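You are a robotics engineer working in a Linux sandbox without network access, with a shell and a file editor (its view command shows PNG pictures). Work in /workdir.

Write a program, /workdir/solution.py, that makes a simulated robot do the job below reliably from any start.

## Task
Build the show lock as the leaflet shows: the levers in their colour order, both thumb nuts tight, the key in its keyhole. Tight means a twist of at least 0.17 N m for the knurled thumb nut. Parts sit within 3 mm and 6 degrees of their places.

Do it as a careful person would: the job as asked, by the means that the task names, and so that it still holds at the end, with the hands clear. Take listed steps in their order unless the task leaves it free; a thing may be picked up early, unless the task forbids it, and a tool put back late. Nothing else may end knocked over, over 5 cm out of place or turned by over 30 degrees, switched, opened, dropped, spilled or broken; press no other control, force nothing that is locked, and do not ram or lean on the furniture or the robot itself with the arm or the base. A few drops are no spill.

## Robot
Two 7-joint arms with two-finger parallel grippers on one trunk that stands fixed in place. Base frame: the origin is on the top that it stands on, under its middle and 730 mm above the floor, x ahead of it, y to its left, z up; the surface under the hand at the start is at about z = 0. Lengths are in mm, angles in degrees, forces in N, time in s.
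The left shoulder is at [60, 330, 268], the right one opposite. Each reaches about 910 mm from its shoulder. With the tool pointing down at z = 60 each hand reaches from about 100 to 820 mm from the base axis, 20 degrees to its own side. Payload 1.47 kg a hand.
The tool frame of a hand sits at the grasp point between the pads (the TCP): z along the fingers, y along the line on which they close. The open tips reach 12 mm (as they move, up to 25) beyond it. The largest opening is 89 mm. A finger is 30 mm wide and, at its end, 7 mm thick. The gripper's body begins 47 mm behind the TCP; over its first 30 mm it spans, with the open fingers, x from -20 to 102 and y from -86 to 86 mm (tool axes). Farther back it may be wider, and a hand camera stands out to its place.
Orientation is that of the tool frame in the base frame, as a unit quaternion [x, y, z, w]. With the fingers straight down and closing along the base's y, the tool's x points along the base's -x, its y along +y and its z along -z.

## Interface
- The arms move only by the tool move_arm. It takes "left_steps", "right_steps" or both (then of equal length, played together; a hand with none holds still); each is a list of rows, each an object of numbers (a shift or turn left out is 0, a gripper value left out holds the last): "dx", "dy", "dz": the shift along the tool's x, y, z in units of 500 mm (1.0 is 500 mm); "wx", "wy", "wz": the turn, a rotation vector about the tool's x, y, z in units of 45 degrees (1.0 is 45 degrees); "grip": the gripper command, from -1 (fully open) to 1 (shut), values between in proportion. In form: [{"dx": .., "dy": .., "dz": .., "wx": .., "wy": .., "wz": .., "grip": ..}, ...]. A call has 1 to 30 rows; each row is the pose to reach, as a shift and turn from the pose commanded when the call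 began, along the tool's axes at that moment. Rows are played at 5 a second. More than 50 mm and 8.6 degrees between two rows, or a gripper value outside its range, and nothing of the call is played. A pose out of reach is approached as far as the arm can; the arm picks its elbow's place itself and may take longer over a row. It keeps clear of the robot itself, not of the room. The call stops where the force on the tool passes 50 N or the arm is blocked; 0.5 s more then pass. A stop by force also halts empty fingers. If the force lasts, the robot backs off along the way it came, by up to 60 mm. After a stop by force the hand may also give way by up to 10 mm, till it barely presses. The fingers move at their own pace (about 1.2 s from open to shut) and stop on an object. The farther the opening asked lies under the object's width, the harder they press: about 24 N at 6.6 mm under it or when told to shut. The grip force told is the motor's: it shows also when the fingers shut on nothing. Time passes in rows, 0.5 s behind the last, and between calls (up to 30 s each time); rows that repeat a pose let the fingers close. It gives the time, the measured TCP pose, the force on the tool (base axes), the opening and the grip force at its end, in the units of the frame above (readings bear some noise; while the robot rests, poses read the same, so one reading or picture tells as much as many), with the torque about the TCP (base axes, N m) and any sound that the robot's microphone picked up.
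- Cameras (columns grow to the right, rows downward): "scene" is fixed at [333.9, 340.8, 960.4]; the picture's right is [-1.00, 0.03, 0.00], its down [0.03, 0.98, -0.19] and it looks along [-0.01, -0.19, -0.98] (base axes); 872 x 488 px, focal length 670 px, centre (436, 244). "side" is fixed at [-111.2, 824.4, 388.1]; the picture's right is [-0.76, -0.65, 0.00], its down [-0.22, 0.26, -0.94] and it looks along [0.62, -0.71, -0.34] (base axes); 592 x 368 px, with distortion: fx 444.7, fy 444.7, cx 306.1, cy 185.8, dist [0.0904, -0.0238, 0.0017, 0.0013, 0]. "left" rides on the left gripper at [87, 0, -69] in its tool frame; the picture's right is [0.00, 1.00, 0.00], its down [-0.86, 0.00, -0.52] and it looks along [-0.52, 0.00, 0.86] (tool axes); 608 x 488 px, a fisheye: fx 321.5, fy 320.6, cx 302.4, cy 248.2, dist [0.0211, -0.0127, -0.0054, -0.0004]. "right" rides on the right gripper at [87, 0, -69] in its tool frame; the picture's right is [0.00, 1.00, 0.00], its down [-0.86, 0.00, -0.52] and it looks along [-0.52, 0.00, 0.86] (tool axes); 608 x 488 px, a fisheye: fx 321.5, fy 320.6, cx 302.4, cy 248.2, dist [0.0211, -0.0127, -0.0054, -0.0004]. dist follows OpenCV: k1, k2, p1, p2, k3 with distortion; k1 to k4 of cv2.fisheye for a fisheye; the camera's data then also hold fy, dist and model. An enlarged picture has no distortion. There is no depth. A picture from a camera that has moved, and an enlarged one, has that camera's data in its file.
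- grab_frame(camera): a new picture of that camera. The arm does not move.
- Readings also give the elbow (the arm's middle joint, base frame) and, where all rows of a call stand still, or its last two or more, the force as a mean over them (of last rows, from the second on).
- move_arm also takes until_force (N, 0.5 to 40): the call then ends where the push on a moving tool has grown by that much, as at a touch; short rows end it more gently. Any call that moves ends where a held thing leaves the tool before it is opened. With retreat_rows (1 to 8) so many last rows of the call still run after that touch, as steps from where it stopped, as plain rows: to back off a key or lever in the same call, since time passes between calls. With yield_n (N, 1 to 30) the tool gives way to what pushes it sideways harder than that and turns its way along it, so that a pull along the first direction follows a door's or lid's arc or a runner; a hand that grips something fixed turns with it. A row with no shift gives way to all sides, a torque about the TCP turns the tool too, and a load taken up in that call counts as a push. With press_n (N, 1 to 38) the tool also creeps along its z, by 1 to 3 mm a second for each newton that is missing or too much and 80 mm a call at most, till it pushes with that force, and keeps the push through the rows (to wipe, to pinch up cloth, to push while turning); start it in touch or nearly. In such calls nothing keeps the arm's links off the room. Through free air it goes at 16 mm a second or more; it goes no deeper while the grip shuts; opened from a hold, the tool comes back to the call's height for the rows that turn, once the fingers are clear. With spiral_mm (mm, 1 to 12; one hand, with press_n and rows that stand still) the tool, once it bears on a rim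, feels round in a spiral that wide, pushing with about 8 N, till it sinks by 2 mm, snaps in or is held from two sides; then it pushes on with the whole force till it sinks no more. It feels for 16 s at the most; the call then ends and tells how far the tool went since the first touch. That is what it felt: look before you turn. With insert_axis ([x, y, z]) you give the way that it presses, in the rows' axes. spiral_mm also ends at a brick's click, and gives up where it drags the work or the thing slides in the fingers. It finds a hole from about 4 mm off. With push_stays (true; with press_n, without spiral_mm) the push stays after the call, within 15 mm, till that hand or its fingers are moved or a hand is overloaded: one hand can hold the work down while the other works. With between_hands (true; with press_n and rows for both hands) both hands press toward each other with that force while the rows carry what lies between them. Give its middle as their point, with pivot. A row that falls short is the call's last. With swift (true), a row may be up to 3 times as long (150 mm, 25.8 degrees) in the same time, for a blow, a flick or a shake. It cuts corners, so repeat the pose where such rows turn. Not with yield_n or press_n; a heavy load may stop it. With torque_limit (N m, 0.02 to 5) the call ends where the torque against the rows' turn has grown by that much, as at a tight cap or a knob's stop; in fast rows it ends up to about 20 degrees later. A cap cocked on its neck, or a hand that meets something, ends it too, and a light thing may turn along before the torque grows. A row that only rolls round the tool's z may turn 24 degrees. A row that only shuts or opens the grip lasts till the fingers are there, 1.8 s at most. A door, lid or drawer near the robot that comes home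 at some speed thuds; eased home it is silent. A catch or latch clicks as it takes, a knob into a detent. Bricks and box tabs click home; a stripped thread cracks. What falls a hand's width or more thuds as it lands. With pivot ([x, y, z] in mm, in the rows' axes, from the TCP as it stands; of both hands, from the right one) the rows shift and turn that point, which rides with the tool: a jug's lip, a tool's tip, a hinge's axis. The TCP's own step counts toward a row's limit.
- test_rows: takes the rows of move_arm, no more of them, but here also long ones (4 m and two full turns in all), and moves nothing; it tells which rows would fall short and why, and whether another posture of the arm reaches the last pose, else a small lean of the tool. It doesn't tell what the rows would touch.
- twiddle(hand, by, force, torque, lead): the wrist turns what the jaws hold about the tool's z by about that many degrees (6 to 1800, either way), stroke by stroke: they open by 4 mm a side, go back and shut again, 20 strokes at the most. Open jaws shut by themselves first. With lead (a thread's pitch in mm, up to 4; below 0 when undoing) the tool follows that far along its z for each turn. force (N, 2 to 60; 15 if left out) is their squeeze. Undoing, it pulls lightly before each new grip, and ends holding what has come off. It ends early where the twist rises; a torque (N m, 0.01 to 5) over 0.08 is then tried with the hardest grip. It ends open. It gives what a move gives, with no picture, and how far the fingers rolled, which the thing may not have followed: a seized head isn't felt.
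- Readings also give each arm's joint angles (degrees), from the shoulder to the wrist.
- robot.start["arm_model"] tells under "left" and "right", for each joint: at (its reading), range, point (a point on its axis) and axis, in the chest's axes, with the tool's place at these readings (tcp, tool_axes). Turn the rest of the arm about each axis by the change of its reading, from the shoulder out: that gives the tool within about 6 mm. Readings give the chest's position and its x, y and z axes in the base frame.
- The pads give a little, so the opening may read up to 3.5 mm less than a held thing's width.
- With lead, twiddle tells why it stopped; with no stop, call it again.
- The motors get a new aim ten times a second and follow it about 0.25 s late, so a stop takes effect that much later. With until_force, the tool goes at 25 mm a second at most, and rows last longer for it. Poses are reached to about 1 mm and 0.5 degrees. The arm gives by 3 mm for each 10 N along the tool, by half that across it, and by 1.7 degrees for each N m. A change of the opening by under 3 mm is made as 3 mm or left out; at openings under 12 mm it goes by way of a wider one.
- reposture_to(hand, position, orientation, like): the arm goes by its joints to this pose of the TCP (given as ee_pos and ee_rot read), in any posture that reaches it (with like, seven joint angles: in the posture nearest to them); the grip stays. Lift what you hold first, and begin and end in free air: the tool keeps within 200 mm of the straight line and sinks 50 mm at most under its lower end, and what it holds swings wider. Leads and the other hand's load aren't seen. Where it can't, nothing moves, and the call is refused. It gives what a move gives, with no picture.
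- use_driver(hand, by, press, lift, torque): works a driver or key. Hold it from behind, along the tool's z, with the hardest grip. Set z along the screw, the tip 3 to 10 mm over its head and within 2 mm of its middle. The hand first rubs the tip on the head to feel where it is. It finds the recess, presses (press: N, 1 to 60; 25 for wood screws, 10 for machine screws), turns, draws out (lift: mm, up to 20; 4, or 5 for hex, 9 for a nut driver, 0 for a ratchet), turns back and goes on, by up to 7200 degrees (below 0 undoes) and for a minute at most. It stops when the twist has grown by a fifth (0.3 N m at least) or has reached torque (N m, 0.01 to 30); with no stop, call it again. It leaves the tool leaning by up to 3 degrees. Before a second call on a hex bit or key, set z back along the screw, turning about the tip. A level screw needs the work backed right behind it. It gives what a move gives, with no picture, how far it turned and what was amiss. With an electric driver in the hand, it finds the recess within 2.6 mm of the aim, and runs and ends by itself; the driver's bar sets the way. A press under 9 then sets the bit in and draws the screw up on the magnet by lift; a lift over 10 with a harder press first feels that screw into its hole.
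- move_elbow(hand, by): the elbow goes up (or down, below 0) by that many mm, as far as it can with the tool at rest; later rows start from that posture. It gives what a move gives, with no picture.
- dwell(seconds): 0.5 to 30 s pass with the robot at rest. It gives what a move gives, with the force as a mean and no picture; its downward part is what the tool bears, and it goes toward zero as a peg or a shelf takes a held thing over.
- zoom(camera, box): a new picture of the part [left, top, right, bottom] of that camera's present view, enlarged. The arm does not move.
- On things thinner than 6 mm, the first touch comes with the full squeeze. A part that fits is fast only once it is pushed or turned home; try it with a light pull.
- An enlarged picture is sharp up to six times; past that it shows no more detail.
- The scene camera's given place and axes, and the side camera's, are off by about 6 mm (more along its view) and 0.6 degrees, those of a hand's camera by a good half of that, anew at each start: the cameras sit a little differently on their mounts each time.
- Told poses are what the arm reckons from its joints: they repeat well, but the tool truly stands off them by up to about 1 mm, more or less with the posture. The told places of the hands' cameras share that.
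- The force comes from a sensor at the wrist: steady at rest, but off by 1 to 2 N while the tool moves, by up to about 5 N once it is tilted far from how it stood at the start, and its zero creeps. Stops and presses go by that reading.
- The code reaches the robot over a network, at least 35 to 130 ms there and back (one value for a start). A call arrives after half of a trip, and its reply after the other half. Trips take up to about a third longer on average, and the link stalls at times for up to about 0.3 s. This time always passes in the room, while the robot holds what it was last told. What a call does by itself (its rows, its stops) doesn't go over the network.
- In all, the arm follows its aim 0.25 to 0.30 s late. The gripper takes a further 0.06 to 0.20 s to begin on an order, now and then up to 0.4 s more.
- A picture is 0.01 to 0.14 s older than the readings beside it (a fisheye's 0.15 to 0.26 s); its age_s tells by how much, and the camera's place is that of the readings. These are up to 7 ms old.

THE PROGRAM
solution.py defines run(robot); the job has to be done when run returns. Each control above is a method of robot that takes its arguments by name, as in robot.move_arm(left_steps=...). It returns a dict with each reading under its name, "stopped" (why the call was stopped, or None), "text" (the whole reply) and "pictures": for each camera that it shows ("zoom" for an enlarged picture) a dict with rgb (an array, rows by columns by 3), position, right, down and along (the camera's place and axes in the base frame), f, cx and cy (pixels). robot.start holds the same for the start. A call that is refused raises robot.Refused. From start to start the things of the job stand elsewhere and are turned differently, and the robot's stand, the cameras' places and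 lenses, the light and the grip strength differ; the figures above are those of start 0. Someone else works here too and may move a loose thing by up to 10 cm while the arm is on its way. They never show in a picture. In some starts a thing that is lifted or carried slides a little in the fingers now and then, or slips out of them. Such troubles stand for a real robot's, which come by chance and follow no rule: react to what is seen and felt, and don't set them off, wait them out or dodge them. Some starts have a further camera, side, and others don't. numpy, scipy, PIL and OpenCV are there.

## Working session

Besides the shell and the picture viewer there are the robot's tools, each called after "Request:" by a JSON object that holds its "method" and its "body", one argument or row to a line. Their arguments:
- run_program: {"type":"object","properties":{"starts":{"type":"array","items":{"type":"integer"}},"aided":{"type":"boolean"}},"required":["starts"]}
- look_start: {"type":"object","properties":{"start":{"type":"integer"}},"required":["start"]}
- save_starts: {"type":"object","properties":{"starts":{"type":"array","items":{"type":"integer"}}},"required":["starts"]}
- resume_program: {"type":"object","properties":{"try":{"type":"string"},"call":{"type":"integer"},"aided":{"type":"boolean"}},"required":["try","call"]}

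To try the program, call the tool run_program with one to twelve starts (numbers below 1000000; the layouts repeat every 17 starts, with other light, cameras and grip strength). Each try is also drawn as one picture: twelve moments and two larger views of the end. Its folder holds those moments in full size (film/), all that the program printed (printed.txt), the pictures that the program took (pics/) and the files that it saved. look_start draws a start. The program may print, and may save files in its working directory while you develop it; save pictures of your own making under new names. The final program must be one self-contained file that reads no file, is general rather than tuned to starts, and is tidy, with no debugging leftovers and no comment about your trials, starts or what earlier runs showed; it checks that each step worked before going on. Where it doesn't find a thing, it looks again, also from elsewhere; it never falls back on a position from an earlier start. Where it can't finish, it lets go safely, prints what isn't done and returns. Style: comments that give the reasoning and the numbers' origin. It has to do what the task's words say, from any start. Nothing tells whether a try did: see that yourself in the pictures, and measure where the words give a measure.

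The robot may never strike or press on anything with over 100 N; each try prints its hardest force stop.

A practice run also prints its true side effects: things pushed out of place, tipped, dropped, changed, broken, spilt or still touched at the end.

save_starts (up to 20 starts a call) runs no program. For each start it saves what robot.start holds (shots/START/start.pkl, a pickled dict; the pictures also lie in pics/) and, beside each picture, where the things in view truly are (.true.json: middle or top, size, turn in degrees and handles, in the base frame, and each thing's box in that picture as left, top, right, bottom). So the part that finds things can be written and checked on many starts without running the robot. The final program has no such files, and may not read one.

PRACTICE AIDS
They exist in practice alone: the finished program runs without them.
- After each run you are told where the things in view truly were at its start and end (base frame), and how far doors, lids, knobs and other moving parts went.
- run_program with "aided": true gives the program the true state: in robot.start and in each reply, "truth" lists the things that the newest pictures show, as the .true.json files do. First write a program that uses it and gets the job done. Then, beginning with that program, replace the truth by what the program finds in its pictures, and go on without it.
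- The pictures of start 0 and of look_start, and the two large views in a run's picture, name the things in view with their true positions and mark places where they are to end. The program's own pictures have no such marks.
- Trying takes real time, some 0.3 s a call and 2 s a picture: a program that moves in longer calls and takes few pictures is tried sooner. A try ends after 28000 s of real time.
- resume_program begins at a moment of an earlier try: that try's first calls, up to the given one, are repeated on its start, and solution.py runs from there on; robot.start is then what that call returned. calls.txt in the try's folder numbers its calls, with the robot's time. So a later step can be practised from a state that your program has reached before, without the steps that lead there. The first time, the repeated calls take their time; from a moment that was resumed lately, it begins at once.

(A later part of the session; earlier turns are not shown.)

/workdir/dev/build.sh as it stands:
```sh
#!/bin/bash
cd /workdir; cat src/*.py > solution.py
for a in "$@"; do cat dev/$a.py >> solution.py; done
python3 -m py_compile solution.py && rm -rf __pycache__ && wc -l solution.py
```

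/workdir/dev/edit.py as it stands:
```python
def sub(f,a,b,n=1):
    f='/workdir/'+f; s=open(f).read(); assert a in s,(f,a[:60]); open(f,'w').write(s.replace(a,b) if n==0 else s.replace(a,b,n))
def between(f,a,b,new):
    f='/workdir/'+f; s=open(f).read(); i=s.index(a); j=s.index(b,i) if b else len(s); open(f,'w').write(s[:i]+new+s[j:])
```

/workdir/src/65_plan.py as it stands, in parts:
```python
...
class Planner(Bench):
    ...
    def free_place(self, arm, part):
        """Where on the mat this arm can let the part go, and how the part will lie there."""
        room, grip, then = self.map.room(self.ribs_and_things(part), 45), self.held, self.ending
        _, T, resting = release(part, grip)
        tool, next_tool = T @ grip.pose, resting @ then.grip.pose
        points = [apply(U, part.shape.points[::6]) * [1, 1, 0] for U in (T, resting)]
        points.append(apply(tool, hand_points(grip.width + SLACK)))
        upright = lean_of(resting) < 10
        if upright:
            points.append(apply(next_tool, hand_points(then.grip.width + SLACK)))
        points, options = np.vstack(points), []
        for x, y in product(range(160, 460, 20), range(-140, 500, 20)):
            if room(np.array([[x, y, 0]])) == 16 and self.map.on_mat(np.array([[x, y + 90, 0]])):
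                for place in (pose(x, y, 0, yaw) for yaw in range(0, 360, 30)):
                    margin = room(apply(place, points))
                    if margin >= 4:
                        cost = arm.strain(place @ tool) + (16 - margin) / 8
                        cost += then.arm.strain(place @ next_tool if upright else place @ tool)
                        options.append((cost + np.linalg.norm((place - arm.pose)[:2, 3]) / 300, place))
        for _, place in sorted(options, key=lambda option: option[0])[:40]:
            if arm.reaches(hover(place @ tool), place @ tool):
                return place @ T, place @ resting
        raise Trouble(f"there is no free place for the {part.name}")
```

```bash
cd /workdir/dev; python3 - <<'EOF'
from edit import *
sub('src/65_plan.py',"""        points, options = np.vstack(points), []
""","""        points, options = np.vstack(points).clip((-np.inf, -np.inf, 0)), []
""")
EOF
python3 t7.py red nut; cd ..; dev/build.sh debug; mkdir -p keep/src_015; cp src/* keep/src_015/
```

```text
[('latch bar', '(321.0,375.4,0.0 y-110.6 l0.1)'), ('bolt', '(212.3,304.4,-0.7 y-3.2 l0.4)'), ('sleeve', '(208.8,47.9,-0.3 y95.2 l0.1)'), ('follower', '(236.6,-110.4,0.1 y61.6 l0.2)'), ('nut', '(381.2,178.1,-0.1 y0.1 l0.0)'), ('nut', '(386.0,425.5,0.0 y1.1 l0.1)'), ('key', 'None')]
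nut (0, 0, 1)
    nut (300.0,330.0,13.0 y-30.0 l179.8) left cost 36.1 w23 pen3.6 [26. -0. -0. -0.  0.] -> [29. 56. -0. 70.  0.] drop 0.0 lean 110->90 0.8s
    nut (316.7,354.4,11.5 y-30.3 l90.0) left cost 4.3 w23 pen1.0 [28. 51.  0. -0. -0.] -> [27. 95.  0. 65. -0.] drop -0.0 lean 25->0 0.6s
    nut (240.0,-40.0,0.0 y-120.6 l0.0) direct left [-64. 411.  30.   3.   0.   0.  -0.] [-38. 269.  81. -10.  -0.   0.   0.]
nut (1, 0, 0)
    nut (294.6,326.4,11.5 y-56.3 l90.0) left cost 4.2 w23 pen1.0 [28. 32. -0. -0. -0.] -> [ 27. -74.   0.  65.  -0.] drop -0.0 lean 25->0 0.6s
    nut (160.0,-100.0,0.0 y-153.7 l0.0) direct left [-77. 441.  30.   3.  -0.  -0.  -0.] [-38. 269.  81. -10.  -0.   0.   0.]
red (0, 0, 1)
    red lever (300.0,329.8,3.1 y-30.0 l179.8) left cost 13.1 w30 pen3.0 [ 29. -28.  -0. -25.  -0.] -> [44. 98. -0. 75.  0.] drop 0.0 lean 80->0 0.4s
    red lever (239.8,-40.1,0.0 y-150.0 l0.0) direct left [-68. 414.  25. -82.   0.   0.  -0.] [-44. 259.  52.  36.  -0.   0.   0.]
red (0, 0, -1)
    red lever (300.0,330.0,0.0 y30.0 l0.0) direct left [  3. 264.  25.  27.   0.   0.  -0.] [-44. 259.  52.  36.  -0.   0.   0.]
2000 solution.py
```

Request:
{"method": "run_program", "body": {
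  "starts": [0,1,2,4,5,6,7,8,9,10,12,14],
  "aided": true
}}

```text
start 0: the program ran to its end; ended at 1136 s after 572 calls; force stops 0; side effects: none; picture: runs/015_start0/film.png
truly, at the start (base frame, mm): show lock case middle [297.0, 143.0, 31.0], turned 17.0 degrees; lock bolt middle [237.0, 355.0, 10.0], turned 2.0 degrees; red lock lever middle [473.0, 252.0, 20.0], turned 1.0 degrees; blue lock lever middle [475.0, 148.0, 20.0], turned 1.0 degrees; gold lock lever middle [477.0, 44.0, 20.0], turned 1.0 degrees; green lock lever middle [474.0, 200.0, 20.0], turned 1.0 degrees; purple lock lever middle [476.0, 96.0, 20.0], turned 1.0 degrees; pivot collar middle [249.0, -11.0, 21.0], turned -89.0 degrees; latch bar middle [203.0, 405.0, 10.0], turned -4.0 degrees; handle follower middle [272.0, 264.0, 16.0], turned 77.0 degrees; keyway sleeve middle [98.0, 82.0, 12.0], turned -179.0 degrees; clear lock cover middle [335.0, -47.0, 30.0], turned 93.0 degrees; show lock key middle [423.0, 353.0, 45.0], turned -74.0 degrees; knurled thumb nut middle [293.0, 411.0, 7.0], turned 116.0 degrees; knurled thumb nut middle [195.0, 269.0, 7.0], turned -70.0 degrees; cover rest middle [364.0, -38.0, 9.0], turned -84.0 degrees
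truly, at the end (base frame, mm): show lock case middle [297.0, 143.0, 31.0], turned 17.0 degrees; lock bolt middle [318.0, 151.0, 33.0], turned 17.0 degrees; red lock lever middle [295.0, 144.0, 28.0], turned 17.0 degrees; blue lock lever middle [295.0, 144.0, 31.0], turned 17.0 degrees; gold lock lever middle [295.0, 144.0, 34.0], turned 17.0 degrees; green lock lever middle [295.0, 144.0, 37.0], turned 18.0 degrees; purple lock lever middle [295.0, 145.0, 40.0], turned 18.0 degrees; pivot collar middle [275.0, 139.0, 44.0], turned -51.0 degrees; latch bar middle [311.0, 182.0, 33.0], turned 16.0 degrees; handle follower middle [247.0, 154.0, 39.0], turned 16.0 degrees; keyway sleeve middle [307.0, 118.0, 35.0], turned 15.0 degrees; clear lock cover middle [297.0, 143.0, 59.0], turned 16.0 degrees; show lock key middle [307.0, 117.0, 62.0], turned 18.0 degrees; knurled thumb nut middle [339.0, 176.0, 58.0], turned 59.0 degrees; knurled thumb nut middle [259.0, 97.0, 58.0], turned -135.0 degrees; uncut steel key middle [474.0, -492.0, 19.0], turned -90.0 degrees
[1127s c570] The lock is built.
[1136s c572] real 2044 s, cpu 41

start 1: the program ran to its end; ended at 1299 s after 779 calls; force stops 0; side effects: none; picture: runs/015_start1/film.png
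truly, at the start (base frame, mm): show lock case middle [277.0, 305.0, 31.0], turned 165.0 degrees; lock bolt middle [345.0, 472.0, 10.0], turned 1.0 degrees; red lock lever middle [473.0, 362.0, 20.0], turned -7.0 degrees; blue lock lever middle [461.0, 259.0, 20.0], turned -7.0 degrees; gold lock lever middle [449.0, 155.0, 20.0], turned -7.0 degrees; green lock lever middle [467.0, 310.0, 20.0], turned -7.0 degrees; purple lock lever middle [455.0, 207.0, 20.0], turned -7.0 degrees; pivot collar middle [175.0, 168.0, 21.0], turned -77.0 degrees; latch bar middle [233.0, 413.0, 10.0], turned 0.0 degrees; handle follower middle [109.0, 139.0, 16.0], turned -165.0 degrees; keyway sleeve middle [245.0, -12.0, 12.0], turned 129.0 degrees; clear lock cover middle [403.0, 64.0, 22.0], turned 84.0 degrees; show lock key middle [455.0, 454.0, 45.0], turned -82.0 degrees; knurled thumb nut middle [109.0, 411.0, 7.0], turned 8.0 degrees; knurled thumb nut middle [410.0, 528.0, 7.0], turned -134.0 degrees; key block middle [452.0, 453.0, 15.0], turned -82.0 degrees
truly, at the end (base frame, mm): show lock case middle [277.0, 306.0, 31.0], turned 165.0 degrees; lock bolt middle [256.0, 309.0, 33.0], turned 165.0 degrees; red lock lever middle [277.0, 300.0, 28.0], turned 173.0 degrees; blue lock lever middle [461.0, 259.0, 20.0], turned -7.0 degrees; gold lock lever middle [449.0, 155.0, 20.0], turned -7.0 degrees; green lock lever middle [467.0, 310.0, 20.0], turned -7.0 degrees; purple lock lever middle [455.0, 207.0, 20.0], turned -7.0 degrees; pivot collar middle [175.0, 168.0, 21.0], turned -77.0 degrees; latch bar middle [244.0, 280.0, 33.0], turned 164.0 degrees; handle follower middle [313.0, 269.0, 39.0], turned 165.0 degrees; keyway sleeve middle [282.0, 332.0,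 35.0], turned 165.0 degrees; clear lock cover middle [403.0, 64.0, 22.0], turned 84.0 degrees; show lock key middle [455.0, 454.0, 45.0], turned -82.0 degrees; knurled thumb nut middle [109.0, 411.0, 7.0], turned 8.0 degrees; knurled thumb nut middle [410.0, 528.0, 7.0], turned -134.0 degrees; swarf pan middle [369.0, -517.0, 9.0], turned -90.0 degrees
[172s c114] Another attempt is needed: the part has slipped out of the fingers.
[599s c357] Another attempt is needed: the fingers do not hold the follower as they should.
[738s c462] Another attempt is needed: the part has slipped out of the fingers.
[805s c499] Another attempt is needed: the part has slipped out of the fingers.
[894s c549] Another attempt is needed: the follower has slid too far in the fingers.
[988s c613] Another attempt is needed: the fingers do not hold the red lever as they should.
[1076s c655] Another attempt is needed: the fingers met something above the red lever.
[1097s c667] Another attempt is needed: the fingers met something above the red lever.
[1118s c679] Another attempt is needed: the fingers met something above the red lever.
[1139s c691] Another attempt is needed: the fingers met something above the red lever.
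[1160s c703] Another attempt is needed: the fingers met something above the red lever.
[1180s c715] Another attempt is needed: the fingers met something above the red lever.
[1201s c727] Another attempt is needed: the fingers met something above the red lever.
[1222s c739] Another attempt is needed: the fingers met something above the red lever.
[1242s c751] Another attempt is needed: the fingers met something above the red lever.
[1263s c763] Another attempt is needed: the fingers met something above the red lever.
[1284s c775] Another attempt is needed: the fingers met something above the red lever.
[1284s c775] Giving up: 12 attempts at the red lever have failed. Not done: red lever, blue lever, gold lever, green lever, purple lever, collar, cover, nut, nut, key.
[1299s c779] real 1097 s, cpu 146

start 2: the program ran to its end; ended at 1232 s after 600 calls; force stops 0; side effects: none; picture: runs/015_start2/film.png
truly, at the start (base frame, mm): show lock case middle [327.0, 168.0, 31.0], turned -92.0 degrees; lock bolt middle [281.0, 314.0, 10.0], turned -19.0 degrees; red lock lever middle [472.0, 271.0, 20.0], turned 0.0 degrees; blue lock lever middle [472.0, 167.0, 20.0], turned 0.0 degrees; gold lock lever middle [473.0, 64.0, 20.0], turned -2.0 degrees; green lock lever middle [472.0, 219.0, 20.0], turned 0.0 degrees; purple lock lever middle [472.0, 115.0, 20.0], turned 0.0 degrees; pivot collar middle [269.0, 35.0, 21.0], turned -58.0 degrees; latch bar middle [171.0, 409.0, 10.0], turned 41.0 degrees; handle follower middle [146.0, 153.0, 16.0], turned 40.0 degrees; keyway sleeve middle [223.0, 138.0, 12.0], turned -17.0 degrees; clear lock cover middle [432.0, -19.0, 25.0], turned -71.0 degrees; show lock key middle [485.0, 351.0,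 45.0], turned -88.0 degrees; knurled thumb nut middle [460.0, 432.0, 7.0], turned 80.0 degrees; knurled thumb nut middle [356.0, 401.0, 7.0], turned 48.0 degrees; cover rest middle [369.0, -18.0, 9.0], turned -90.0 degrees
truly, at the end (base frame, mm): show lock case middle [327.0, 168.0, 31.0], turned -93.0 degrees; lock bolt middle [328.0, 146.0, 33.0], turned -92.0 degrees; red lock lever middle [329.0, 170.0, 28.0], turned -93.0 degrees; blue lock lever middle [329.0, 170.0, 31.0], turned -92.0 degrees; gold lock lever middle [329.0, 169.0, 34.0], turned -92.0 degrees; green lock lever middle [329.0, 170.0, 37.0], turned -93.0 degrees; purple lock lever middle [329.0, 170.0, 40.0], turned -93.0 degrees; pivot collar middle [330.0, 190.0, 44.0], turned -32.0 degrees; latch bar middle [359.0, 142.0, 33.0], turned -94.0 degrees; handle follower middle [356.0, 212.0, 39.0], turned 87.0 degrees; keyway sleeve middle [301.0, 168.0, 35.0], turned -93.0 degrees; clear lock cover middle [328.0, 168.0, 59.0], turned -93.0 degrees; show lock key middle [298.0, 167.0, 62.0], turned -93.0 degrees; knurled thumb nut middle [344.0, 118.0, 58.0], turned 10.0 degrees; knurled thumb nut middle [298.0, 220.0, 58.0], turned -11.0 degrees; uncut steel key middle [474.0, -492.0, 19.0], turned -90.0 degrees
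[171s c106] Another attempt is needed: the fingers do not hold the latch bar as they should.
[1223s c598] The lock is built.
[1232s c600] real 2048 s, cpu 33

start 4: the program ran to its end; ended at 1145 s after 577 calls; force stops 0; side effects: none; picture: runs/015_start4/film.png
truly, at the start (base frame, mm): show lock case middle [267.0, 154.0, 31.0], turned 82.0 degrees; lock bolt middle [215.0, 333.0, 10.0], turned -178.0 degrees; red lock lever middle [478.0, 265.0, 20.0], turned 0.0 degrees; blue lock lever middle [478.0, 161.0, 20.0], turned 0.0 degrees; gold lock lever middle [478.0, 57.0, 20.0], turned 0.0 degrees; green lock lever middle [478.0, 213.0, 20.0], turned 0.0 degrees; purple lock lever middle [478.0, 109.0, 20.0], turned 0.0 degrees; pivot collar middle [387.0, 119.0, 21.0], turned -106.0 degrees; latch bar middle [121.0, 102.0, 10.0], turned 90.0 degrees; handle follower middle [263.0, -57.0, 16.0], turned -8.0 degrees; keyway sleeve middle [442.0, -86.0, 12.0], turned -19.0 degrees; clear lock cover middle [343.0, -61.0, 30.0], turned -94.0 degrees; show lock key middle [420.0, 390.0, 45.0], turned -81.0 degrees; knurled thumb nut middle [332.0, 307.0, 7.0], turned -117.0 degrees; knurled thumb nut middle [291.0, 412.0, 7.0], turned 154.0 degrees; key block middle [417.0, 390.0, 15.0], turned -81.0 degrees
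truly, at the end (base frame, mm): show lock case middle [267.0, 154.0, 31.0], turned 82.0 degrees; lock bolt middle [268.0, 176.0, 33.0], turned 82.0 degrees; red lock lever middle [264.0, 153.0, 28.0], turned 83.0 degrees; blue lock lever middle [263.0, 153.0, 31.0], turned 87.0 degrees; gold lock lever middle [265.0, 153.0, 34.0], turned 82.0 degrees; green lock lever middle [265.0, 153.0, 37.0], turned 82.0 degrees; purple lock lever middle [265.0, 153.0, 40.0], turned 83.0 degrees; pivot collar middle [262.0, 133.0, 44.0], turned -102.0 degrees; latch bar middle [237.0, 183.0, 33.0], turned 81.0 degrees; handle follower middle [235.0, 113.0, 39.0], turned 82.0 degrees; keyway sleeve middle [294.0, 152.0, 35.0], turned 83.0 degrees; clear lock cover middle [267.0, 154.0, 59.0], turned 82.0 degrees; show lock key middle [294.0, 151.0, 62.0], turned 82.0 degrees; knurled thumb nut middle [292.0, 100.0, 58.0], turned -165.0 degrees; knurled thumb nut middle [254.0, 206.0, 58.0], turned 74.0 degrees; uncut steel key middle [474.0, -492.0, 19.0], turned -90.0 degrees
[1136s c575] The lock is built.
[1145s c577] real 2083 s, cpu 33

start 5: the program ran to its end; ended at 1227 s after 622 calls; force stops 0; side effects: none; picture: runs/015_start5/film.png
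truly, at the start (base frame, mm): show lock case middle [314.0, 161.0, 31.0], turned -90.0 degrees; lock bolt middle [292.0, 308.0, 10.0], turned 10.0 degrees; red lock lever middle [478.0, 265.0, 20.0], turned 0.0 degrees; blue lock lever middle [478.0, 161.0, 20.0], turned 0.0 degrees; gold lock lever middle [478.0, 57.0, 20.0], turned 0.0 degrees; green lock lever middle [478.0, 213.0, 20.0], turned 0.0 degrees; purple lock lever middle [478.0, 109.0, 20.0], turned 0.0 degrees; pivot collar middle [188.0, 67.0, 21.0], turned -127.0 degrees; latch bar middle [205.0, 372.0, 10.0], turned 165.0 degrees; handle follower middle [193.0, -45.0, 16.0], turned 33.0 degrees; keyway sleeve middle [408.0, 60.0, 12.0], turned -165.0 degrees; clear lock cover middle [473.0, -46.0, 12.0], turned -102.0 degrees; show lock key middle [363.0, 421.0, 45.0], turned -114.0 degrees; knurled thumb nut middle [506.0, 363.0, 7.0], turned 64.0 degrees; knurled thumb nut middle [191.0, 275.0, 7.0], turned -107.0 degrees; key block middle [361.0, 422.0, 15.0], turned -114.0 degrees
truly, at the end (base frame, mm): show lock case middle [314.0, 161.0, 31.0], turned -90.0 degrees; lock bolt middle [316.0, 139.0, 33.0], turned -90.0 degrees; red lock lever middle [316.0, 162.0, 28.0], turned -90.0 degrees; blue lock lever middle [316.0, 162.0, 31.0], turned -90.0 degrees; gold lock lever middle [316.0, 162.0, 34.0], turned -89.0 degrees; green lock lever middle [316.0, 162.0, 37.0], turned -90.0 degrees; purple lock lever middle [316.0, 162.0, 40.0], turned -89.0 degrees; pivot collar middle [315.0, 183.0, 44.0], turned -97.0 degrees; latch bar middle [347.0, 136.0, 33.0], turned -91.0 degrees; handle follower middle [340.0, 205.0, 39.0], turned 90.0 degrees; keyway sleeve middle [288.0, 159.0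, 35.0], turned -90.0 degrees; clear lock cover middle [315.0, 161.0, 59.0], turned -90.0 degrees; show lock key middle [288.0, 159.0, 62.0], turned -90.0 degrees; knurled thumb nut middle [333.0, 111.0, 58.0], turned -12.0 degrees; knurled thumb nut middle [282.0, 211.0, 58.0], turned 1.0 degrees; uncut steel key middle [474.0, -492.0, 19.0], turned -90.0 degrees
[738s c504] Another attempt is needed: the right arm has fallen short of its goal.
[1218s c620] The lock is built.
[1227s c622] real 2393 s, cpu 49

start 6: the program ran to its end; ended at 545 s after 334 calls; force stops 0; side effects: none; picture: runs/015_start6/film.png
truly, at the start (base frame, mm): show lock case middle [318.0, 158.0, 31.0], turned -93.0 degrees; lock bolt middle [172.0, 254.0, 10.0], turned 13.0 degrees; red lock lever middle [478.0, 265.0, 20.0], turned 0.0 degrees; blue lock lever middle [478.0, 161.0, 20.0], turned 0.0 degrees; gold lock lever middle [478.0, 57.0, 20.0], turned 0.0 degrees; green lock lever middle [478.0, 213.0, 20.0], turned 0.0 degrees; purple lock lever middle [478.0, 109.0, 20.0], turned 0.0 degrees; pivot collar middle [173.0, 117.0, 21.0], turned -117.0 degrees; latch bar middle [199.0, 317.0, 10.0], turned -12.0 degrees; handle follower middle [135.0, 64.0, 16.0], turned 31.0 degrees; keyway sleeve middle [243.0, 35.0, 12.0], turned -38.0 degrees; clear lock cover middle [426.0, -65.0, 25.0], turned -168.0 degrees; show lock key middle [472.0, 392.0, 45.0], turned -86.0 degrees; knurled thumb nut middle [352.0, 340.0, 7.0], turned -103.0 degrees; knurled thumb nut middle [413.0, 359.0, 7.0], turned -90.0 degrees; key block middle [469.0, 392.0, 15.0], turned -86.0 degrees
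truly, at the end (base frame, mm): show lock case middle [318.0, 158.0, 31.0], turned -93.0 degrees; lock bolt middle [172.0, 255.0, 10.0], turned 13.0 degrees; red lock lever middle [478.0, 265.0, 20.0], turned 0.0 degrees; blue lock lever middle [478.0, 161.0, 20.0], turned 0.0 degrees; gold lock lever middle [478.0, 57.0, 20.0], turned 0.0 degrees; green lock lever middle [478.0, 213.0, 20.0], turned 0.0 degrees; purple lock lever middle [478.0, 109.0, 20.0], turned 0.0 degrees; pivot collar middle [173.0, 117.0, 21.0], turned -117.0 degrees; latch bar middle [150.0, 226.0, 7.0], turned 14.0 degrees; handle follower middle [135.0, 64.0, 16.0], turned 31.0 degrees; keyway sleeve middle [243.0, 35.0, 12.0], turned -38.0 degrees; clear lock cover middle [426.0, -65.0, 25.0], turned -168.0 degrees; show lock key middle [472.0, 392.0, 45.0], turned -86.0 degrees; knurled thumb nut middle [352.0, 340.0, 7.0], turned -103.0 degrees; knurled thumb nut middle [413.0, 359.0, 7.0], turned -90.0 degrees; uncut steel key middle [474.0, -492.0, 19.0], turned -90.0 degrees
[435s c269] Another attempt is needed: the part has slipped out of the fingers.
[533s c317] Another attempt is needed: no arm can get at the latch bar.
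[535s c320] Another attempt is needed: no arm can get at the latch bar.
[536s c323] Another attempt is needed: no arm can get at the latch bar.
[538s c326] Another attempt is needed: no arm can get at the latch bar.
[540s c329] Another attempt is needed: no arm can get at the latch bar.
[542s c332] Another attempt is needed: no arm can get at the latch bar.
[542s c332] Giving up: 12 attempts at the latch bar have failed. Not done: latch bar, bolt, sleeve, follower, red lever, blue lever, gold lever, green lever, purple lever, collar, cover, nut, nut, key.
[545s c334] real 523 s, cpu 89

start 7: the program ran to its end; ended at 246 s after 198 calls; force stops 0; side effects: none; picture: runs/015_start7/film.png
truly, at the start (base frame, mm): show lock case middle [173.0, 157.0, 31.0], turned 99.0 degrees; lock bolt middle [208.0, 308.0, 10.0], turned 8.0 degrees; red lock lever middle [489.0, 260.0, 20.0], turned -1.0 degrees; blue lock lever middle [487.0, 156.0, 20.0], turned -1.0 degrees; gold lock lever middle [485.0, 52.0, 20.0], turned -1.0 degrees; green lock lever middle [488.0, 208.0, 20.0], turned -1.0 degrees; purple lock lever middle [486.0, 104.0, 20.0], turned -1.0 degrees; pivot collar middle [263.0, -2.0, 21.0], turned -101.0 degrees; latch bar middle [203.0, 416.0, 10.0], turned -53.0 degrees; handle follower middle [403.0, 297.0, 16.0], turned 124.0 degrees; keyway sleeve middle [206.0, -72.0, 12.0], turned 57.0 degrees; clear lock cover middle [379.0, 37.0, 27.0], turned 94.0 degrees; show lock key middle [436.0, 388.0, 45.0], turned -115.0 degrees; knurled thumb nut middle [411.0, 149.0, 7.0], turned 134.0 degrees; knurled thumb nut middle [369.0, 390.0, 7.0], turned -81.0 degrees; cover rest middle [350.0, -8.0, 9.0], turned -89.0 degrees
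truly, at the end (base frame, mm): show lock case middle [173.0, 157.0, 31.0], turned 99.0 degrees; lock bolt middle [208.0, 308.0, 10.0], turned 8.0 degrees; red lock lever middle [489.0, 260.0, 20.0], turned -1.0 degrees; blue lock lever middle [487.0, 156.0, 20.0], turned -1.0 degrees; gold lock lever middle [485.0, 52.0, 20.0], turned -1.0 degrees; green lock lever middle [488.0, 208.0, 20.0], turned -1.0 degrees; purple lock lever middle [486.0, 104.0, 20.0], turned -1.0 degrees; pivot collar middle [263.0, -2.0, 21.0], turned -101.0 degrees; latch bar middle [203.0, 416.0, 10.0], turned -53.0 degrees; handle follower middle [403.0, 297.0, 16.0], turned 124.0 degrees; keyway sleeve middle [206.0, -72.0, 12.0], turned 57.0 degrees; clear lock cover middle [379.0, 37.0, 27.0], turned 94.0 degrees; show lock key middle [436.0, 388.0, 45.0], turned -115.0 degrees; knurled thumb nut middle [411.0, 149.0, 7.0], turned 134.0 degrees; knurled thumb nut middle [369.0, 390.0, 7.0], turned -81.0 degrees; uncut steel key middle [474.0, -492.0, 19.0], turned -90.0 degrees
[178s c118] Another attempt is needed: no arm can reach the place of the latch bar.
[192s c126] Another attempt is needed: no arm can reach the place of the latch bar.
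[197s c133] Another attempt is needed: no arm can reach the place of the latch bar.
[202s c140] Another attempt is needed: no arm can reach the place of the latch bar.
[207s c147] Another attempt is needed: no arm can reach the place of the latch bar.
[212s c154] Another attempt is needed: no arm can reach the place of the latch bar.
[217s c161] Another attempt is needed: no arm can reach the place of the latch bar.
[222s c168] Another attempt is needed: no arm can reach the place of the latch bar.
[227s c175] Another attempt is needed: no arm can reach the place of the latch bar.
[232s c182] Another attempt is needed: no arm can reach the place of the latch bar.
[237s c189] Another attempt is needed: no arm can reach the place of the latch bar.
[242s c196] Another attempt is needed: no arm can reach the place of the latch bar.
[242s c196] Giving up: 12 attempts at the latch bar have failed. Not done: latch bar, bolt, sleeve, follower, red lever, blue lever, gold lever, green lever, purple lever, collar, cover, nut, nut, key.
[246s c198] real 244 s, cpu 23

start 8: the program ran to its end; ended at 981 s after 853 calls; force stops 0; side effects: none; picture: runs/015_start8/film.png
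truly, at the start (base frame, mm): show lock case middle [276.0, 131.0, 31.0], turned -90.0 degrees; lock bolt middle [233.0, 252.0, 10.0], turned -1.0 degrees; red lock lever middle [428.0, 215.0, 20.0], turned 0.0 degrees; blue lock lever middle [428.0, 111.0, 20.0], turned 0.0 degrees; gold lock lever middle [428.0, 7.0, 20.0], turned 0.0 degrees; green lock lever middle [428.0, 163.0, 20.0], turned 0.0 degrees; purple lock lever middle [428.0, 59.0, 20.0], turned 0.0 degrees; pivot collar middle [265.0, 2.0, 21.0], turned -93.0 degrees; latch bar middle [276.0, 338.0, 10.0], turned -53.0 degrees; handle follower middle [143.0, 2.0, 16.0], turned -38.0 degrees; keyway sleeve middle [128.0, 118.0, 12.0], turned 14.0 degrees; clear lock cover middle [197.0, -130.0, 21.0], turned 3.0 degrees; show lock key middle [378.0, 307.0, 45.0], turned -71.0 degrees; knurled thumb nut middle [533.0, 332.0, 7.0], turned 58.0 degrees; knurled thumb nut middle [125.0, 261.0, 7.0], turned 74.0 degrees; show lock leaflet middle [596.0, 72.0, 133.0], turned -88.0 degrees
truly, at the end (base frame, mm): show lock case middle [277.0, 132.0, 31.0], turned -91.0 degrees; lock bolt middle [279.0, 111.0, 33.0], turned -91.0 degrees; red lock lever middle [278.0, 133.0, 28.0], turned -91.0 degrees; blue lock lever middle [279.0, 133.0, 31.0], turned -91.0 degrees; gold lock lever middle [279.0, 133.0, 34.0], turned -90.0 degrees; green lock lever middle [278.0, 133.0, 37.0], turned -91.0 degrees; purple lock lever middle [279.0, 133.0, 40.0], turned -91.0 degrees; pivot collar middle [280.0, 154.0, 44.0], turned -65.0 degrees; latch bar middle [310.0, 107.0, 33.0], turned -92.0 degrees; handle follower middle [303.0, 177.0, 39.0], turned 89.0 degrees; keyway sleeve middle [250.0, 130.0,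 35.0], turned -89.0 degrees; clear lock cover middle [277.0, 132.0, 59.0], turned -91.0 degrees; show lock key middle [378.0, 307.0, 45.0], turned -71.0 degrees; knurled thumb nut middle [245.0, 182.0, 58.0], turned -71.0 degrees; knurled thumb nut middle [125.0, 261.0, 7.0], turned 74.0 degrees; carriage leaflet middle [593.0, -439.0, 133.0], turned -90.0 degrees
[216s c145] Another attempt is needed: the part has slipped out of the fingers.
[917s c571] Another attempt is needed: no arm can get at the nut.
[923s c599] Another attempt is needed: no arm can get at the nut.
[929s c627] Another attempt is needed: no arm can get at the nut.
[935s c655] Another attempt is needed: no arm can get at the nut.
[941s c683] Another attempt is needed: no arm can get at the nut.
[947s c711] Another attempt is needed: no arm can get at the nut.
[953s c739] Another attempt is needed: no arm can get at the nut.
[959s c767] Another attempt is needed: no arm can get at the nut.
[966s c795] Another attempt is needed: no arm can get at the nut.
[972s c823] Another attempt is needed: no arm can get at the nut.
[978s c851] Another attempt is needed: no arm can get at the nut.
[978s c851] Giving up: 12 attempts at the nut have failed. Not done: nut, key.
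[981s c853] real 1669 s, cpu 68

start 9: the program ran to its end; ended at 200 s after 139 calls; force stops 0; side effects: none; picture: runs/015_start9/film.png
truly, at the start (base frame, mm): show lock case middle [284.0, 137.0, 31.0], turned -90.0 degrees; lock bolt middle [91.0, 189.0, 10.0], turned 39.0 degrees; red lock lever middle [431.0, 173.0, 20.0], turned 1.0 degrees; blue lock lever middle [433.0, 69.0, 20.0], turned 1.0 degrees; gold lock lever middle [434.0, -35.0, 20.0], turned 1.0 degrees; green lock lever middle [432.0, 121.0, 20.0], turned 1.0 degrees; purple lock lever middle [433.0, 17.0, 20.0], turned 1.0 degrees; pivot collar middle [110.0, 47.0, 21.0], turned -122.0 degrees; latch bar middle [160.0, 300.0, 10.0], turned -115.0 degrees; handle follower middle [162.0, 96.0, 16.0], turned 61.0 degrees; keyway sleeve middle [419.0, -185.0, 12.0], turned -173.0 degrees; clear lock cover middle [284.0, -97.0, 27.0], turned -80.0 degrees; show lock key middle [307.0, 340.0, 45.0], turned -52.0 degrees; knurled thumb nut middle [422.0, 273.0, 7.0], turned 28.0 degrees; knurled thumb nut middle [222.0, 262.0, 7.0], turned -143.0 degrees; show lock leaflet middle [601.0, 124.0, 133.0], turned -91.0 degrees
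truly, at the end (base frame, mm): show lock case middle [284.0, 137.0, 31.0], turned -90.0 degrees; lock bolt middle [91.0, 189.0, 10.0], turned 39.0 degrees; red lock lever middle [431.0, 173.0, 20.0], turned 1.0 degrees; blue lock lever middle [433.0, 69.0, 20.0], turned 1.0 degrees; gold lock lever middle [434.0, -35.0, 20.0], turned 1.0 degrees; green lock lever middle [432.0, 121.0, 20.0], turned 1.0 degrees; purple lock lever middle [433.0, 17.0, 20.0], turned 1.0 degrees; pivot collar middle [110.0, 47.0, 21.0], turned -122.0 degrees; latch bar middle [160.0, 300.0, 10.0], turned -115.0 degrees; handle follower middle [162.0, 96.0, 16.0], turned 61.0 degrees; keyway sleeve middle [419.0, -185.0, 12.0], turned -173.0 degrees; clear lock cover middle [284.0, -97.0, 27.0], turned -80.0 degrees; show lock key middle [307.0, 340.0, 45.0], turned -52.0 degrees; knurled thumb nut middle [422.0, 273.0, 7.0], turned 28.0 degrees; knurled thumb nut middle [222.0, 262.0, 7.0], turned -143.0 degrees; carriage leaflet middle [593.0, -439.0, 133.0], turned -90.0 degrees
[165s c116] Another attempt is needed: the right arm has fallen short of its goal.
[167s c118] Another attempt is needed: the right arm has fallen short of its goal.
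[170s c120] Another attempt is needed: the right arm has fallen short of its goal.
[172s c122] Another attempt is needed: the right arm has fallen short of its goal.
[174s c124] Another attempt is needed: the right arm has fallen short of its goal.
[177s c126] Another attempt is needed: the right arm has fallen short of its goal.
[179s c128] Another attempt is needed: the right arm has fallen short of its goal.
[182s c130] Another attempt is needed: the right arm has fallen short of its goal.
[184s c132] Another attempt is needed: the right arm has fallen short of its goal.
[186s c134] Another attempt is needed: the right arm has fallen short of its goal.
[189s c136] Another attempt is needed: the right arm has fallen short of its goal.
[189s c136] Giving up: 12 attempts at the latch bar have failed. Not done: latch bar, bolt, sleeve, follower, red lever, blue lever, gold lever, green lever, purple lever, collar, cover, nut, nut, key.
[200s c139] real 213 s, cpu 29

start 10: the program ran to its end; ended at 1256 s after 646 calls; force stops 0; side effects: none; picture: runs/015_start10/film.png
truly, at the start (base frame, mm): show lock case middle [216.0, 118.0, 31.0], turned 93.0 degrees; lock bolt middle [339.0, 202.0, 10.0], turned -102.0 degrees; red lock lever middle [428.0, 215.0, 20.0], turned 0.0 degrees; blue lock lever middle [428.0, 111.0, 20.0], turned 0.0 degrees; gold lock lever middle [428.0, 7.0, 20.0], turned 0.0 degrees; green lock lever middle [428.0, 163.0, 20.0], turned 0.0 degrees; purple lock lever middle [428.0, 59.0, 20.0], turned 0.0 degrees; pivot collar middle [224.0, -57.0, 21.0], turned -70.0 degrees; latch bar middle [418.0, 379.0, 10.0], turned 137.0 degrees; handle follower middle [390.0, -171.0, 16.0], turned 139.0 degrees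; keyway sleeve middle [186.0, -132.0, 12.0], turned 76.0 degrees; clear lock cover middle [344.0, -57.0, 30.0], turned -28.0 degrees; show lock key middle [427.0, 285.0, 45.0], turned -89.0 degrees; knurled thumb nut middle [282.0, 323.0, 7.0], turned 35.0 degrees; knurled thumb nut middle [202.0, 289.0, 7.0], turned -109.0 degrees; key block middle [424.0, 285.0, 15.0], turned -89.0 degrees
truly, at the end (base frame, mm): show lock case middle [216.0, 118.0, 31.0], turned 93.0 degrees; lock bolt middle [213.0, 139.0, 33.0], turned 92.0 degrees; red lock lever middle [214.0, 117.0, 28.0], turned 93.0 degrees; blue lock lever middle [213.0, 116.0, 31.0], turned 94.0 degrees; gold lock lever middle [214.0, 116.0, 34.0], turned 93.0 degrees; green lock lever middle [214.0, 116.0, 37.0], turned 93.0 degrees; purple lock lever middle [213.0, 116.0, 40.0], turned 93.0 degrees; pivot collar middle [215.0, 95.0, 44.0], turned -57.0 degrees; latch bar middle [181.0, 141.0, 33.0], turned 92.0 degrees; handle follower middle [192.0, 71.0, 39.0], turned -87.0 degrees; keyway sleeve middle [243.0, 121.0, 35.0], turned 93.0 degrees; clear lock cover middle [216.0, 118.0, 59.0], turned 93.0 degrees; show lock key middle [246.0, 121.0, 62.0], turned 93.0 degrees; knurled thumb nut middle [250.0, 69.0, 58.0], turned 12.0 degrees; knurled thumb nut middle [194.0, 167.0, 58.0], turned -169.0 degrees; carriage leaflet middle [593.0, -439.0, 133.0], turned -90.0 degrees
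[401s c268] Another attempt is needed: the follower has slid too far in the fingers.
[1246s c643] The lock is built.
[1256s c646] real 2311 s, cpu 35

start 12: the program ran to its end; ended at 600 s after 403 calls; force stops 0; side effects: none; picture: runs/015_start12/film.png
truly, at the start (base frame, mm): show lock case middle [277.0, 167.0, 31.0], turned 175.0 degrees; lock bolt middle [192.0, 314.0, 10.0], turned 3.0 degrees; red lock lever middle [478.0, 265.0, 20.0], turned 0.0 degrees; blue lock lever middle [478.0, 161.0, 20.0], turned 0.0 degrees; gold lock lever middle [478.0, 57.0, 20.0], turned 0.0 degrees; green lock lever middle [478.0, 213.0, 20.0], turned 0.0 degrees; purple lock lever middle [478.0, 109.0, 20.0], turned 0.0 degrees; pivot collar middle [286.0, 28.0, 21.0], turned -96.0 degrees; latch bar middle [185.0, 376.0, 10.0], turned -2.0 degrees; handle follower middle [71.0, 127.0, 16.0], turned 96.0 degrees; keyway sleeve middle [249.0, -22.0, 12.0], turned 60.0 degrees; clear lock cover middle [348.0, -73.0, 30.0], turned -177.0 degrees; show lock key middle [343.0, 334.0, 45.0], turned -76.0 degrees; knurled thumb nut middle [333.0, 274.0, 7.0], turned 15.0 degrees; knurled thumb nut middle [338.0, 426.0, 7.0], turned 176.0 degrees; show lock leaflet middle [638.0, 107.0, 133.0], turned -90.0 degrees
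truly, at the end (base frame, mm): show lock case middle [277.0, 167.0, 31.0], turned 175.0 degrees; lock bolt middle [255.0, 166.0, 33.0], turned 175.0 degrees; red lock lever middle [477.0, 248.0, 15.0], turned 5.0 degrees; blue lock lever middle [478.0, 161.0, 20.0], turned 0.0 degrees; gold lock lever middle [478.0, 57.0, 20.0], turned 0.0 degrees; green lock lever middle [478.0, 213.0, 20.0], turned 0.0 degrees; purple lock lever middle [478.0, 109.0, 20.0], turned 0.0 degrees; pivot collar middle [286.0, 28.0, 21.0], turned -96.0 degrees; latch bar middle [250.0, 135.0, 33.0], turned 174.0 degrees; handle follower middle [320.0, 138.0, 39.0], turned 175.0 degrees; keyway sleeve middle [277.0, 194.0, 35.0], turned 175.0 degrees; clear lock cover middle [348.0, -73.0, 30.0], turned -177.0 degrees; show lock key middle [343.0, 334.0, 45.0], turned -76.0 degrees; knurled thumb nut middle [333.0, 274.0, 7.0], turned 15.0 degrees; knurled thumb nut middle [338.0, 426.0, 7.0], turned 176.0 degrees; uncut steel key middle [474.0, -492.0, 19.0], turned -90.0 degrees
[320s c216] Another attempt is needed: the bolt is not in the fingers as it should be.
[518s c361] Another attempt is needed: the part has slipped out of the fingers.
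[572s c380] Another attempt is needed: no arm can get at the red lever.
[576s c383] Another attempt is needed: no arm can get at the red lever.
[578s c385] Another attempt is needed: no arm can get at the red lever.
[580s c387] Another attempt is needed: no arm can get at the red lever.
[582s c389] Another attempt is needed: no arm can get at the red lever.
[584s c391] Another attempt is needed: no arm can get at the red lever.
[585s c393] Another attempt is needed: no arm can get at the red lever.
[587s c395] Another attempt is needed: no arm can get at the red lever.
[589s c397] Another attempt is needed: no arm can get at the red lever.
[591s c399] Another attempt is needed: no arm can get at the red lever.
[592s c401] Another attempt is needed: no arm can get at the red lever.
[592s c401] Giving up: 12 attempts at the red lever have failed. Not done: red lever, blue lever, gold lever, green lever, purple lever, collar, cover, nut, nut, key.
[600s c403] real 545 s, cpu 56

start 14: the program ran to its end; ended at 668 s after 569 calls; force stops 0; side effects: none; picture: runs/015_start14/film.png
truly, at the start (base frame, mm): show lock case middle [349.0, 191.0, 31.0], turned -91.0 degrees; lock bolt middle [175.0, 236.0, 10.0], turned -14.0 degrees; red lock lever middle [474.0, 277.0, 20.0], turned 0.0 degrees; blue lock lever middle [473.0, 173.0, 20.0], turned 0.0 degrees; gold lock lever middle [472.0, 69.0, 20.0], turned 0.0 degrees; green lock lever middle [473.0, 225.0, 20.0], turned 0.0 degrees; purple lock lever middle [473.0, 121.0, 20.0], turned 0.0 degrees; pivot collar middle [309.0, 66.0, 21.0], turned -89.0 degrees; latch bar middle [226.0, 334.0, 10.0], turned -34.0 degrees; handle follower middle [161.0, 129.0, 16.0], turned -175.0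 degrees; keyway sleeve middle [482.0, -10.0, 12.0], turned -59.0 degrees; clear lock cover middle [337.0, -79.0, 26.0], turned 176.0 degrees; show lock key middle [367.0, 378.0, 45.0], turned -77.0 degrees; knurled thumb nut middle [137.0, 380.0, 7.0], turned -56.0 degrees; knurled thumb nut middle [526.0, 349.0, 7.0], turned 168.0 degrees; show lock leaflet middle [638.0, 74.0, 133.0], turned -91.0 degrees
truly, at the end (base frame, mm): show lock case middle [349.0, 191.0, 31.0], turned -91.0 degrees; lock bolt middle [350.0, 170.0, 33.0], turned -91.0 degrees; red lock lever middle [350.0, 192.0, 28.0], turned -91.0 degrees; blue lock lever middle [351.0, 193.0, 31.0], turned -91.0 degrees; gold lock lever middle [351.0, 192.0, 34.0], turned -91.0 degrees; green lock lever middle [351.0, 193.0, 37.0], turned -91.0 degrees; purple lock lever middle [351.0, 193.0, 40.0], turned -91.0 degrees; pivot collar middle [351.0, 213.0, 44.0], turned -76.0 degrees; latch bar middle [382.0, 165.0, 33.0], turned -92.0 degrees; handle follower middle [375.0, 235.0, 39.0], turned -92.0 degrees; keyway sleeve middle [322.0, 190.0, 35.0], turned -89.0 degrees; clear lock cover middle [349.0, 191.0, 59.0], turned -91.0 degrees; show lock key middle [367.0, 378.0, 45.0], turned -77.0 degrees; knurled thumb nut middle [137.0, 380.0, 7.0], turned -56.0 degrees; knurled thumb nut middle [526.0, 349.0, 7.0], turned 168.0 degrees; uncut steel key middle [474.0, -492.0, 19.0], turned -90.0 degrees
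[609s c446] Another attempt is needed: no arm can get at the nut.
[614s c457] Another attempt is needed: no arm can get at the nut.
[619s c468] Another attempt is needed: no arm can get at the nut.
[624s c479] Another attempt is needed: no arm can get at the nut.
[629s c490] Another attempt is needed: no arm can get at the nut.
[634s c501] Another attempt is needed: no arm can get at the nut.
[639s c512] Another attempt is needed: no arm can get at the nut.
[644s c523] Another attempt is needed: no arm can get at the nut.
[649s c534] Another attempt is needed: no arm can get at the nut.
[654s c545] Another attempt is needed: no arm can get at the nut.
[659s c556] Another attempt is needed: no arm can get at the nut.
[664s c567] Another attempt is needed: no arm can get at the nut.
[664s c567] Giving up: 12 attempts at the nut have failed. Not done: nut, nut, key.
[668s c569] real 694 s, cpu 32
```

```bash
cd /workdir; for s in 7 9; do echo "=== $s"; tail -n 40 runs/015_start$s/log.txt | cut -c1-220 | head -${N:-24}; done
```

```text
=== 7
[222s c167] travel left [ 55. 400. 330. 129.] J [-22. -18. -28. 116.  -9.  80. 137.] elbow [  8. 336. 561.]
[222s c168]   test: right hand would fall short: row 23, 24, 25, 26, 27, 28, 29, 30 (row 23: the arm would meet the other arm; sho
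[222s c168] plan TROUBLE no arm can reach the place of the latch bar
[222s c168] PRINT Another attempt is needed: no arm can reach the place of the latch bar.
[224s c169] recover done
[226s c170] travel right [ -25.  400.  329. -130.] J [ 11. -18. -30. 116.  -9.  80. 138.] elbow [  18. -365.  561.]
[226s c171]   test: left hand would fall short: row 22, 23, 24, 25 (row 22: the arm would meet the robot's body; short by 33.0 mm 
[226s c173]   test: left hand would fall short: row 26, 27, 28, 29 (row 26: the arm would meet the robot's body; short by 8.0 mm a
[227s c174] travel left [ 55. 400. 330. 129.] J [-22. -18. -28. 116.  -8.  80. 137.] elbow [ 10. 337. 561.]
[227s c175]   test: right hand would fall short: row 23, 24, 25, 26, 27, 28, 29, 30 (row 23: the arm would meet the other arm; sho
[227s c175] plan TROUBLE no arm can reach the place of the latch bar
[227s c175] PRINT Another attempt is needed: no arm can reach the place of the latch bar.
[229s c176] recover done
[231s c177] travel right [ -25.  401.  331. -130.] J [ 11. -18. -30. 116.  -9.  80. 138.] elbow [  17. -365.  560.]
[231s c178]   test: left hand would fall short: row 22, 23, 24, 25 (row 22: the arm would meet the robot's body; short by 33.0 mm 
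[231s c180]   test: left hand would fall short: row 26, 27, 28, 29 (row 26: the arm would meet the robot's body; short by 14.0 mm 
[232s c181] travel left [ 55. 400. 330. 129.] J [-22. -18. -28. 116.  -8.  80. 137.] elbow [ 10. 337. 561.]
[232s c182]   test: right hand would fall short: row 23, 24, 25, 26, 27, 28, 29, 30 (row 23: the arm would meet the other arm; sho
[232s c182] plan TROUBLE no arm can reach the place of the latch bar
[232s c182] PRINT Another attempt is needed: no arm can reach the place of the latch bar.
[234s c183] recover done
[236s c184] travel right [ -25.  400.  330. -130.] J [ 11. -19. -30. 116. -10.  80. 138.] elbow [  16. -365.  560.]
[236s c185]   test: left hand would fall short: row 22, 23, 24, 25 (row 22: the arm would meet the robot's body; short by 34.0 mm 
[236s c187]   test: left hand would fall short: row 26, 27, 28, 29 (row 26: the arm would meet the robot's body; short by 16.0 mm 
=== 9
[146s c109] plan === latch bar (159.9,299.5,0.1 y-115.4 l0.0) right cost 9.1 pick [ 82. 602.  35.  73.   0.  45.  -0.] RELAY w27.9
[161s c112] travel right [ 77. 590. 129.  77.] J [  8.  65.  73. 101. -20.  50. -78.] elbow [ 322. -242.  380.]
[162s c114]   fit LATCH 0.92 (159.8,300.4,-0.2 y-115.3 l0.2)
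[162s c115]   test: right hand would fall short: row 10, 11, 12, 13 (row 10: the arm would meet the robot's body; short by 18.0 mm
[165s c116] travel TROUBLE the right arm has fallen short of its goal
[165s c116] PRINT Another attempt is needed: the right arm has fallen short of its goal.
[166s c117] recover done
[167s c118] travel TROUBLE the right arm has fallen short of its goal
[167s c118] PRINT Another attempt is needed: the right arm has fallen short of its goal.
[169s c119] recover done
[170s c120] travel TROUBLE the right arm has fallen short of its goal
[170s c120] PRINT Another attempt is needed: the right arm has fallen short of its goal.
[171s c121] recover done
[172s c122] travel TROUBLE the right arm has fallen short of its goal
[172s c122] PRINT Another attempt is needed: the right arm has fallen short of its goal.
[174s c123] recover done
[174s c124] travel TROUBLE the right arm has fallen short of its goal
[174s c124] PRINT Another attempt is needed: the right arm has fallen short of its goal.
[176s c125] recover done
[177s c126] travel TROUBLE the right arm has fallen short of its goal
[177s c126] PRINT Another attempt is needed: the right arm has fallen short of its goal.
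[178s c127] recover done
[179s c128] travel TROUBLE the right arm has fallen short of its goal
[179s c128] PRINT Another attempt is needed: the right arm has fallen short of its goal.
```

```bash
cd /workdir; grep -n "plan\b\|PRINT" runs/015_start9/log.txt | head -5; grep -B12 -m1 "PRINT" runs/015_start9/log.txt | cut -c1-200; echo; grep -B32 -m1 "PRINT" runs/015_start8/log.txt | cut -c1-200 | head -0;  grep -B30 -m1 "PRINT.*no arm" runs/015_start8/log.txt | cut -c1-200 | awk 'NR%3==0'; echo; grep -B14 -m1 "PRINT.*no arm" runs/015_start14/log.txt | cut -c1-200
```

```text
65:[146s c109] plan === latch bar (159.9,299.5,0.1 y-115.4 l0.0) right cost 9.1 pick [ 82. 602.  35.  73.   0.  45.  -0.] RELAY w27.9
70:[165s c116] PRINT Another attempt is needed: the right arm has fallen short of its goal.
73:[167s c118] PRINT Another attempt is needed: the right arm has fallen short of its goal.
76:[170s c120] PRINT Another attempt is needed: the right arm has fallen short of its goal.
79:[172s c122] PRINT Another attempt is needed: the right arm has fallen short of its goal.
[139s c98] travel right [ 60. 480. 179. -69.] J [ 51.   3.  13. 123. -13.  52.  80.] elbow [  93. -271.  558.]
[140s c100]   fit CASE 0.94 (291.0,134.6,4.5 y-90.0 l0.3)
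[145s c102] travel right [  61.  573.  179. -139.] J [ 61.  28.   3.  86.  -8.  74. 144.] elbow [ 148. -166.  501.]
[146s c104]   fit CASE 0.98 (284.4,129.8,5.3 y-90.0 l0.9)
[146s c104] calibrate right fix [-1.39  4.1   6.96 -0.26  0.01 -0.28] case (283.4,137.1,0.1 y-89.7 l0.3)
[146s c107]   test: right hand would fall short: row 11, 12, 13, 14, 15, 16, 17, 18, 19, 20, 21, 22, 23 (row 11: the arm would mee
[146s c108]   test: right hand would fall short: row 12, 13, 14, 15, 16, 17, 18, 19, 20, 21, 22, 23 (row 12: the arm would meet th
[146s c109] plan === latch bar (159.9,299.5,0.1 y-115.4 l0.0) right cost 9.1 pick [ 82. 602.  35.  73.   0.  45.  -0.] RELAY w27.9
[161s c112] travel right [ 77. 590. 129.  77.] J [  8.  65.  73. 101. -20.  50. -78.] elbow [ 322. -242.  380.]
[162s c114]   fit LATCH 0.92 (159.8,300.4,-0.2 y-115.3 l0.2)
[162s c115]   test: right hand would fall short: row 10, 11, 12, 13 (row 10: the arm would meet the robot's body; short by 18.0 mm
[165s c116] travel TROUBLE the right arm has fallen short of its goal
[165s c116] PRINT Another attempt is needed: the right arm has fallen short of its goal.

[903s c543]   test: right hand would fall short: row 10, 11, 12, 13 (row 10: the arm would meet the robot's body; short by 33.0 mm
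[915s c548]   test: left hand would fall short: row 26, 27, 28, 29 (row 26: the arm would meet the robot's body; short by 52.0 mm 
[915s c551]   test: left hand would fall short: row 28, 29, 30 (row 28: the arm would meet the robot's body; short by 11.0 mm and 
[915s c554]   test: left hand would fall short: row 26, 27, 28, 29 (row 26: the arm would meet the robot's body; short by 20.0 mm 
[915s c557]   test: left hand would fall short: row 26, 27, 28, 29 (row 26: joint 2, 4 at its end (1 is at the shoulder); short by
[917s c560]   test: right hand would fall short: row 26, 27, 28, 29 (row 26: the arm would meet the robot's body; short by 7.0 mm 
[917s c563]   test: right hand would fall short: row 26, 27, 28, 29 (row 26: the arm would meet the robot's body; short by 31.0 mm
[917s c566]   test: right hand would fall short: row 28, 29 (row 28: the arm would meet the robot's body; short by 11.0 mm and 0.0
[917s c569]   test: right hand would fall short: row 26, 27, 28, 29 (row 26: the arm would meet the robot's body; short by 25.0 mm
[917s c571] plan TROUBLE no arm can get at the nut

[596s c431] feel left 1.76 off [ 0.33 -0.59  1.76  0.08  0.08 -0.  ] F [-0.3, 0.3, 0.3]
[601s c435]   fit CASE 0.99 (349.0,191.9,0.0 y-91.0 l0.0)
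[601s c436]   fit COVER 0.82 (349.2,191.4,47.0 y-90.9 l0.0)
[601s c436] inspect >>> cover [0.6 0.1] [ 0.5  0.3  0.2 -0.  -0.1  0.1]
[607s c437] travel left [ 55. 400. 330. 112.] J [-40. -16. -13. 116.  -3.  79. 115.] elbow [ 29. 319. 564.]
[609s c439] travel right [-25. 400. 330.   6.] J [ 20. -20. -38. 116. -12.  81.   5.] elbow [  12. -382.  557.]
[609s c440]   test: left hand would fall short: row 26, 27, 28, 29 (row 26: the arm would meet the robot's body; short by 35.0 mm 
[609s c441]   test: left hand would fall short: row 26, 27, 28, 29 (row 26: the arm would meet the robot's body; short by 50.0 mm 
[609s c442]   test: left hand would fall short: row 26, 27, 28, 29 (row 26: the arm would meet the robot's body; short by 55.0 mm 
[609s c443]   test: left hand would fall short: row 25, 26, 27, 28 (row 25: the arm would meet the robot's body; short by 34.0 mm 
[609s c444]   test: left hand would fall short: row 26, 27, 28, 29 (row 26: the arm would meet the robot's body; short by 22.0 mm 
[609s c445]   test: left hand would fall short: row 26, 27, 28, 29 (row 26: the arm would meet the robot's body; short by 24.0 mm 
[609s c446]   test: left hand would fall short: row 26, 27, 28, 29 (row 26: the arm would meet the robot's body; short by 14.0 mm 
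[609s c446] plan TROUBLE no arm can get at the nut
[609s c446] PRINT Another attempt is needed: no arm can get at the nut.
```

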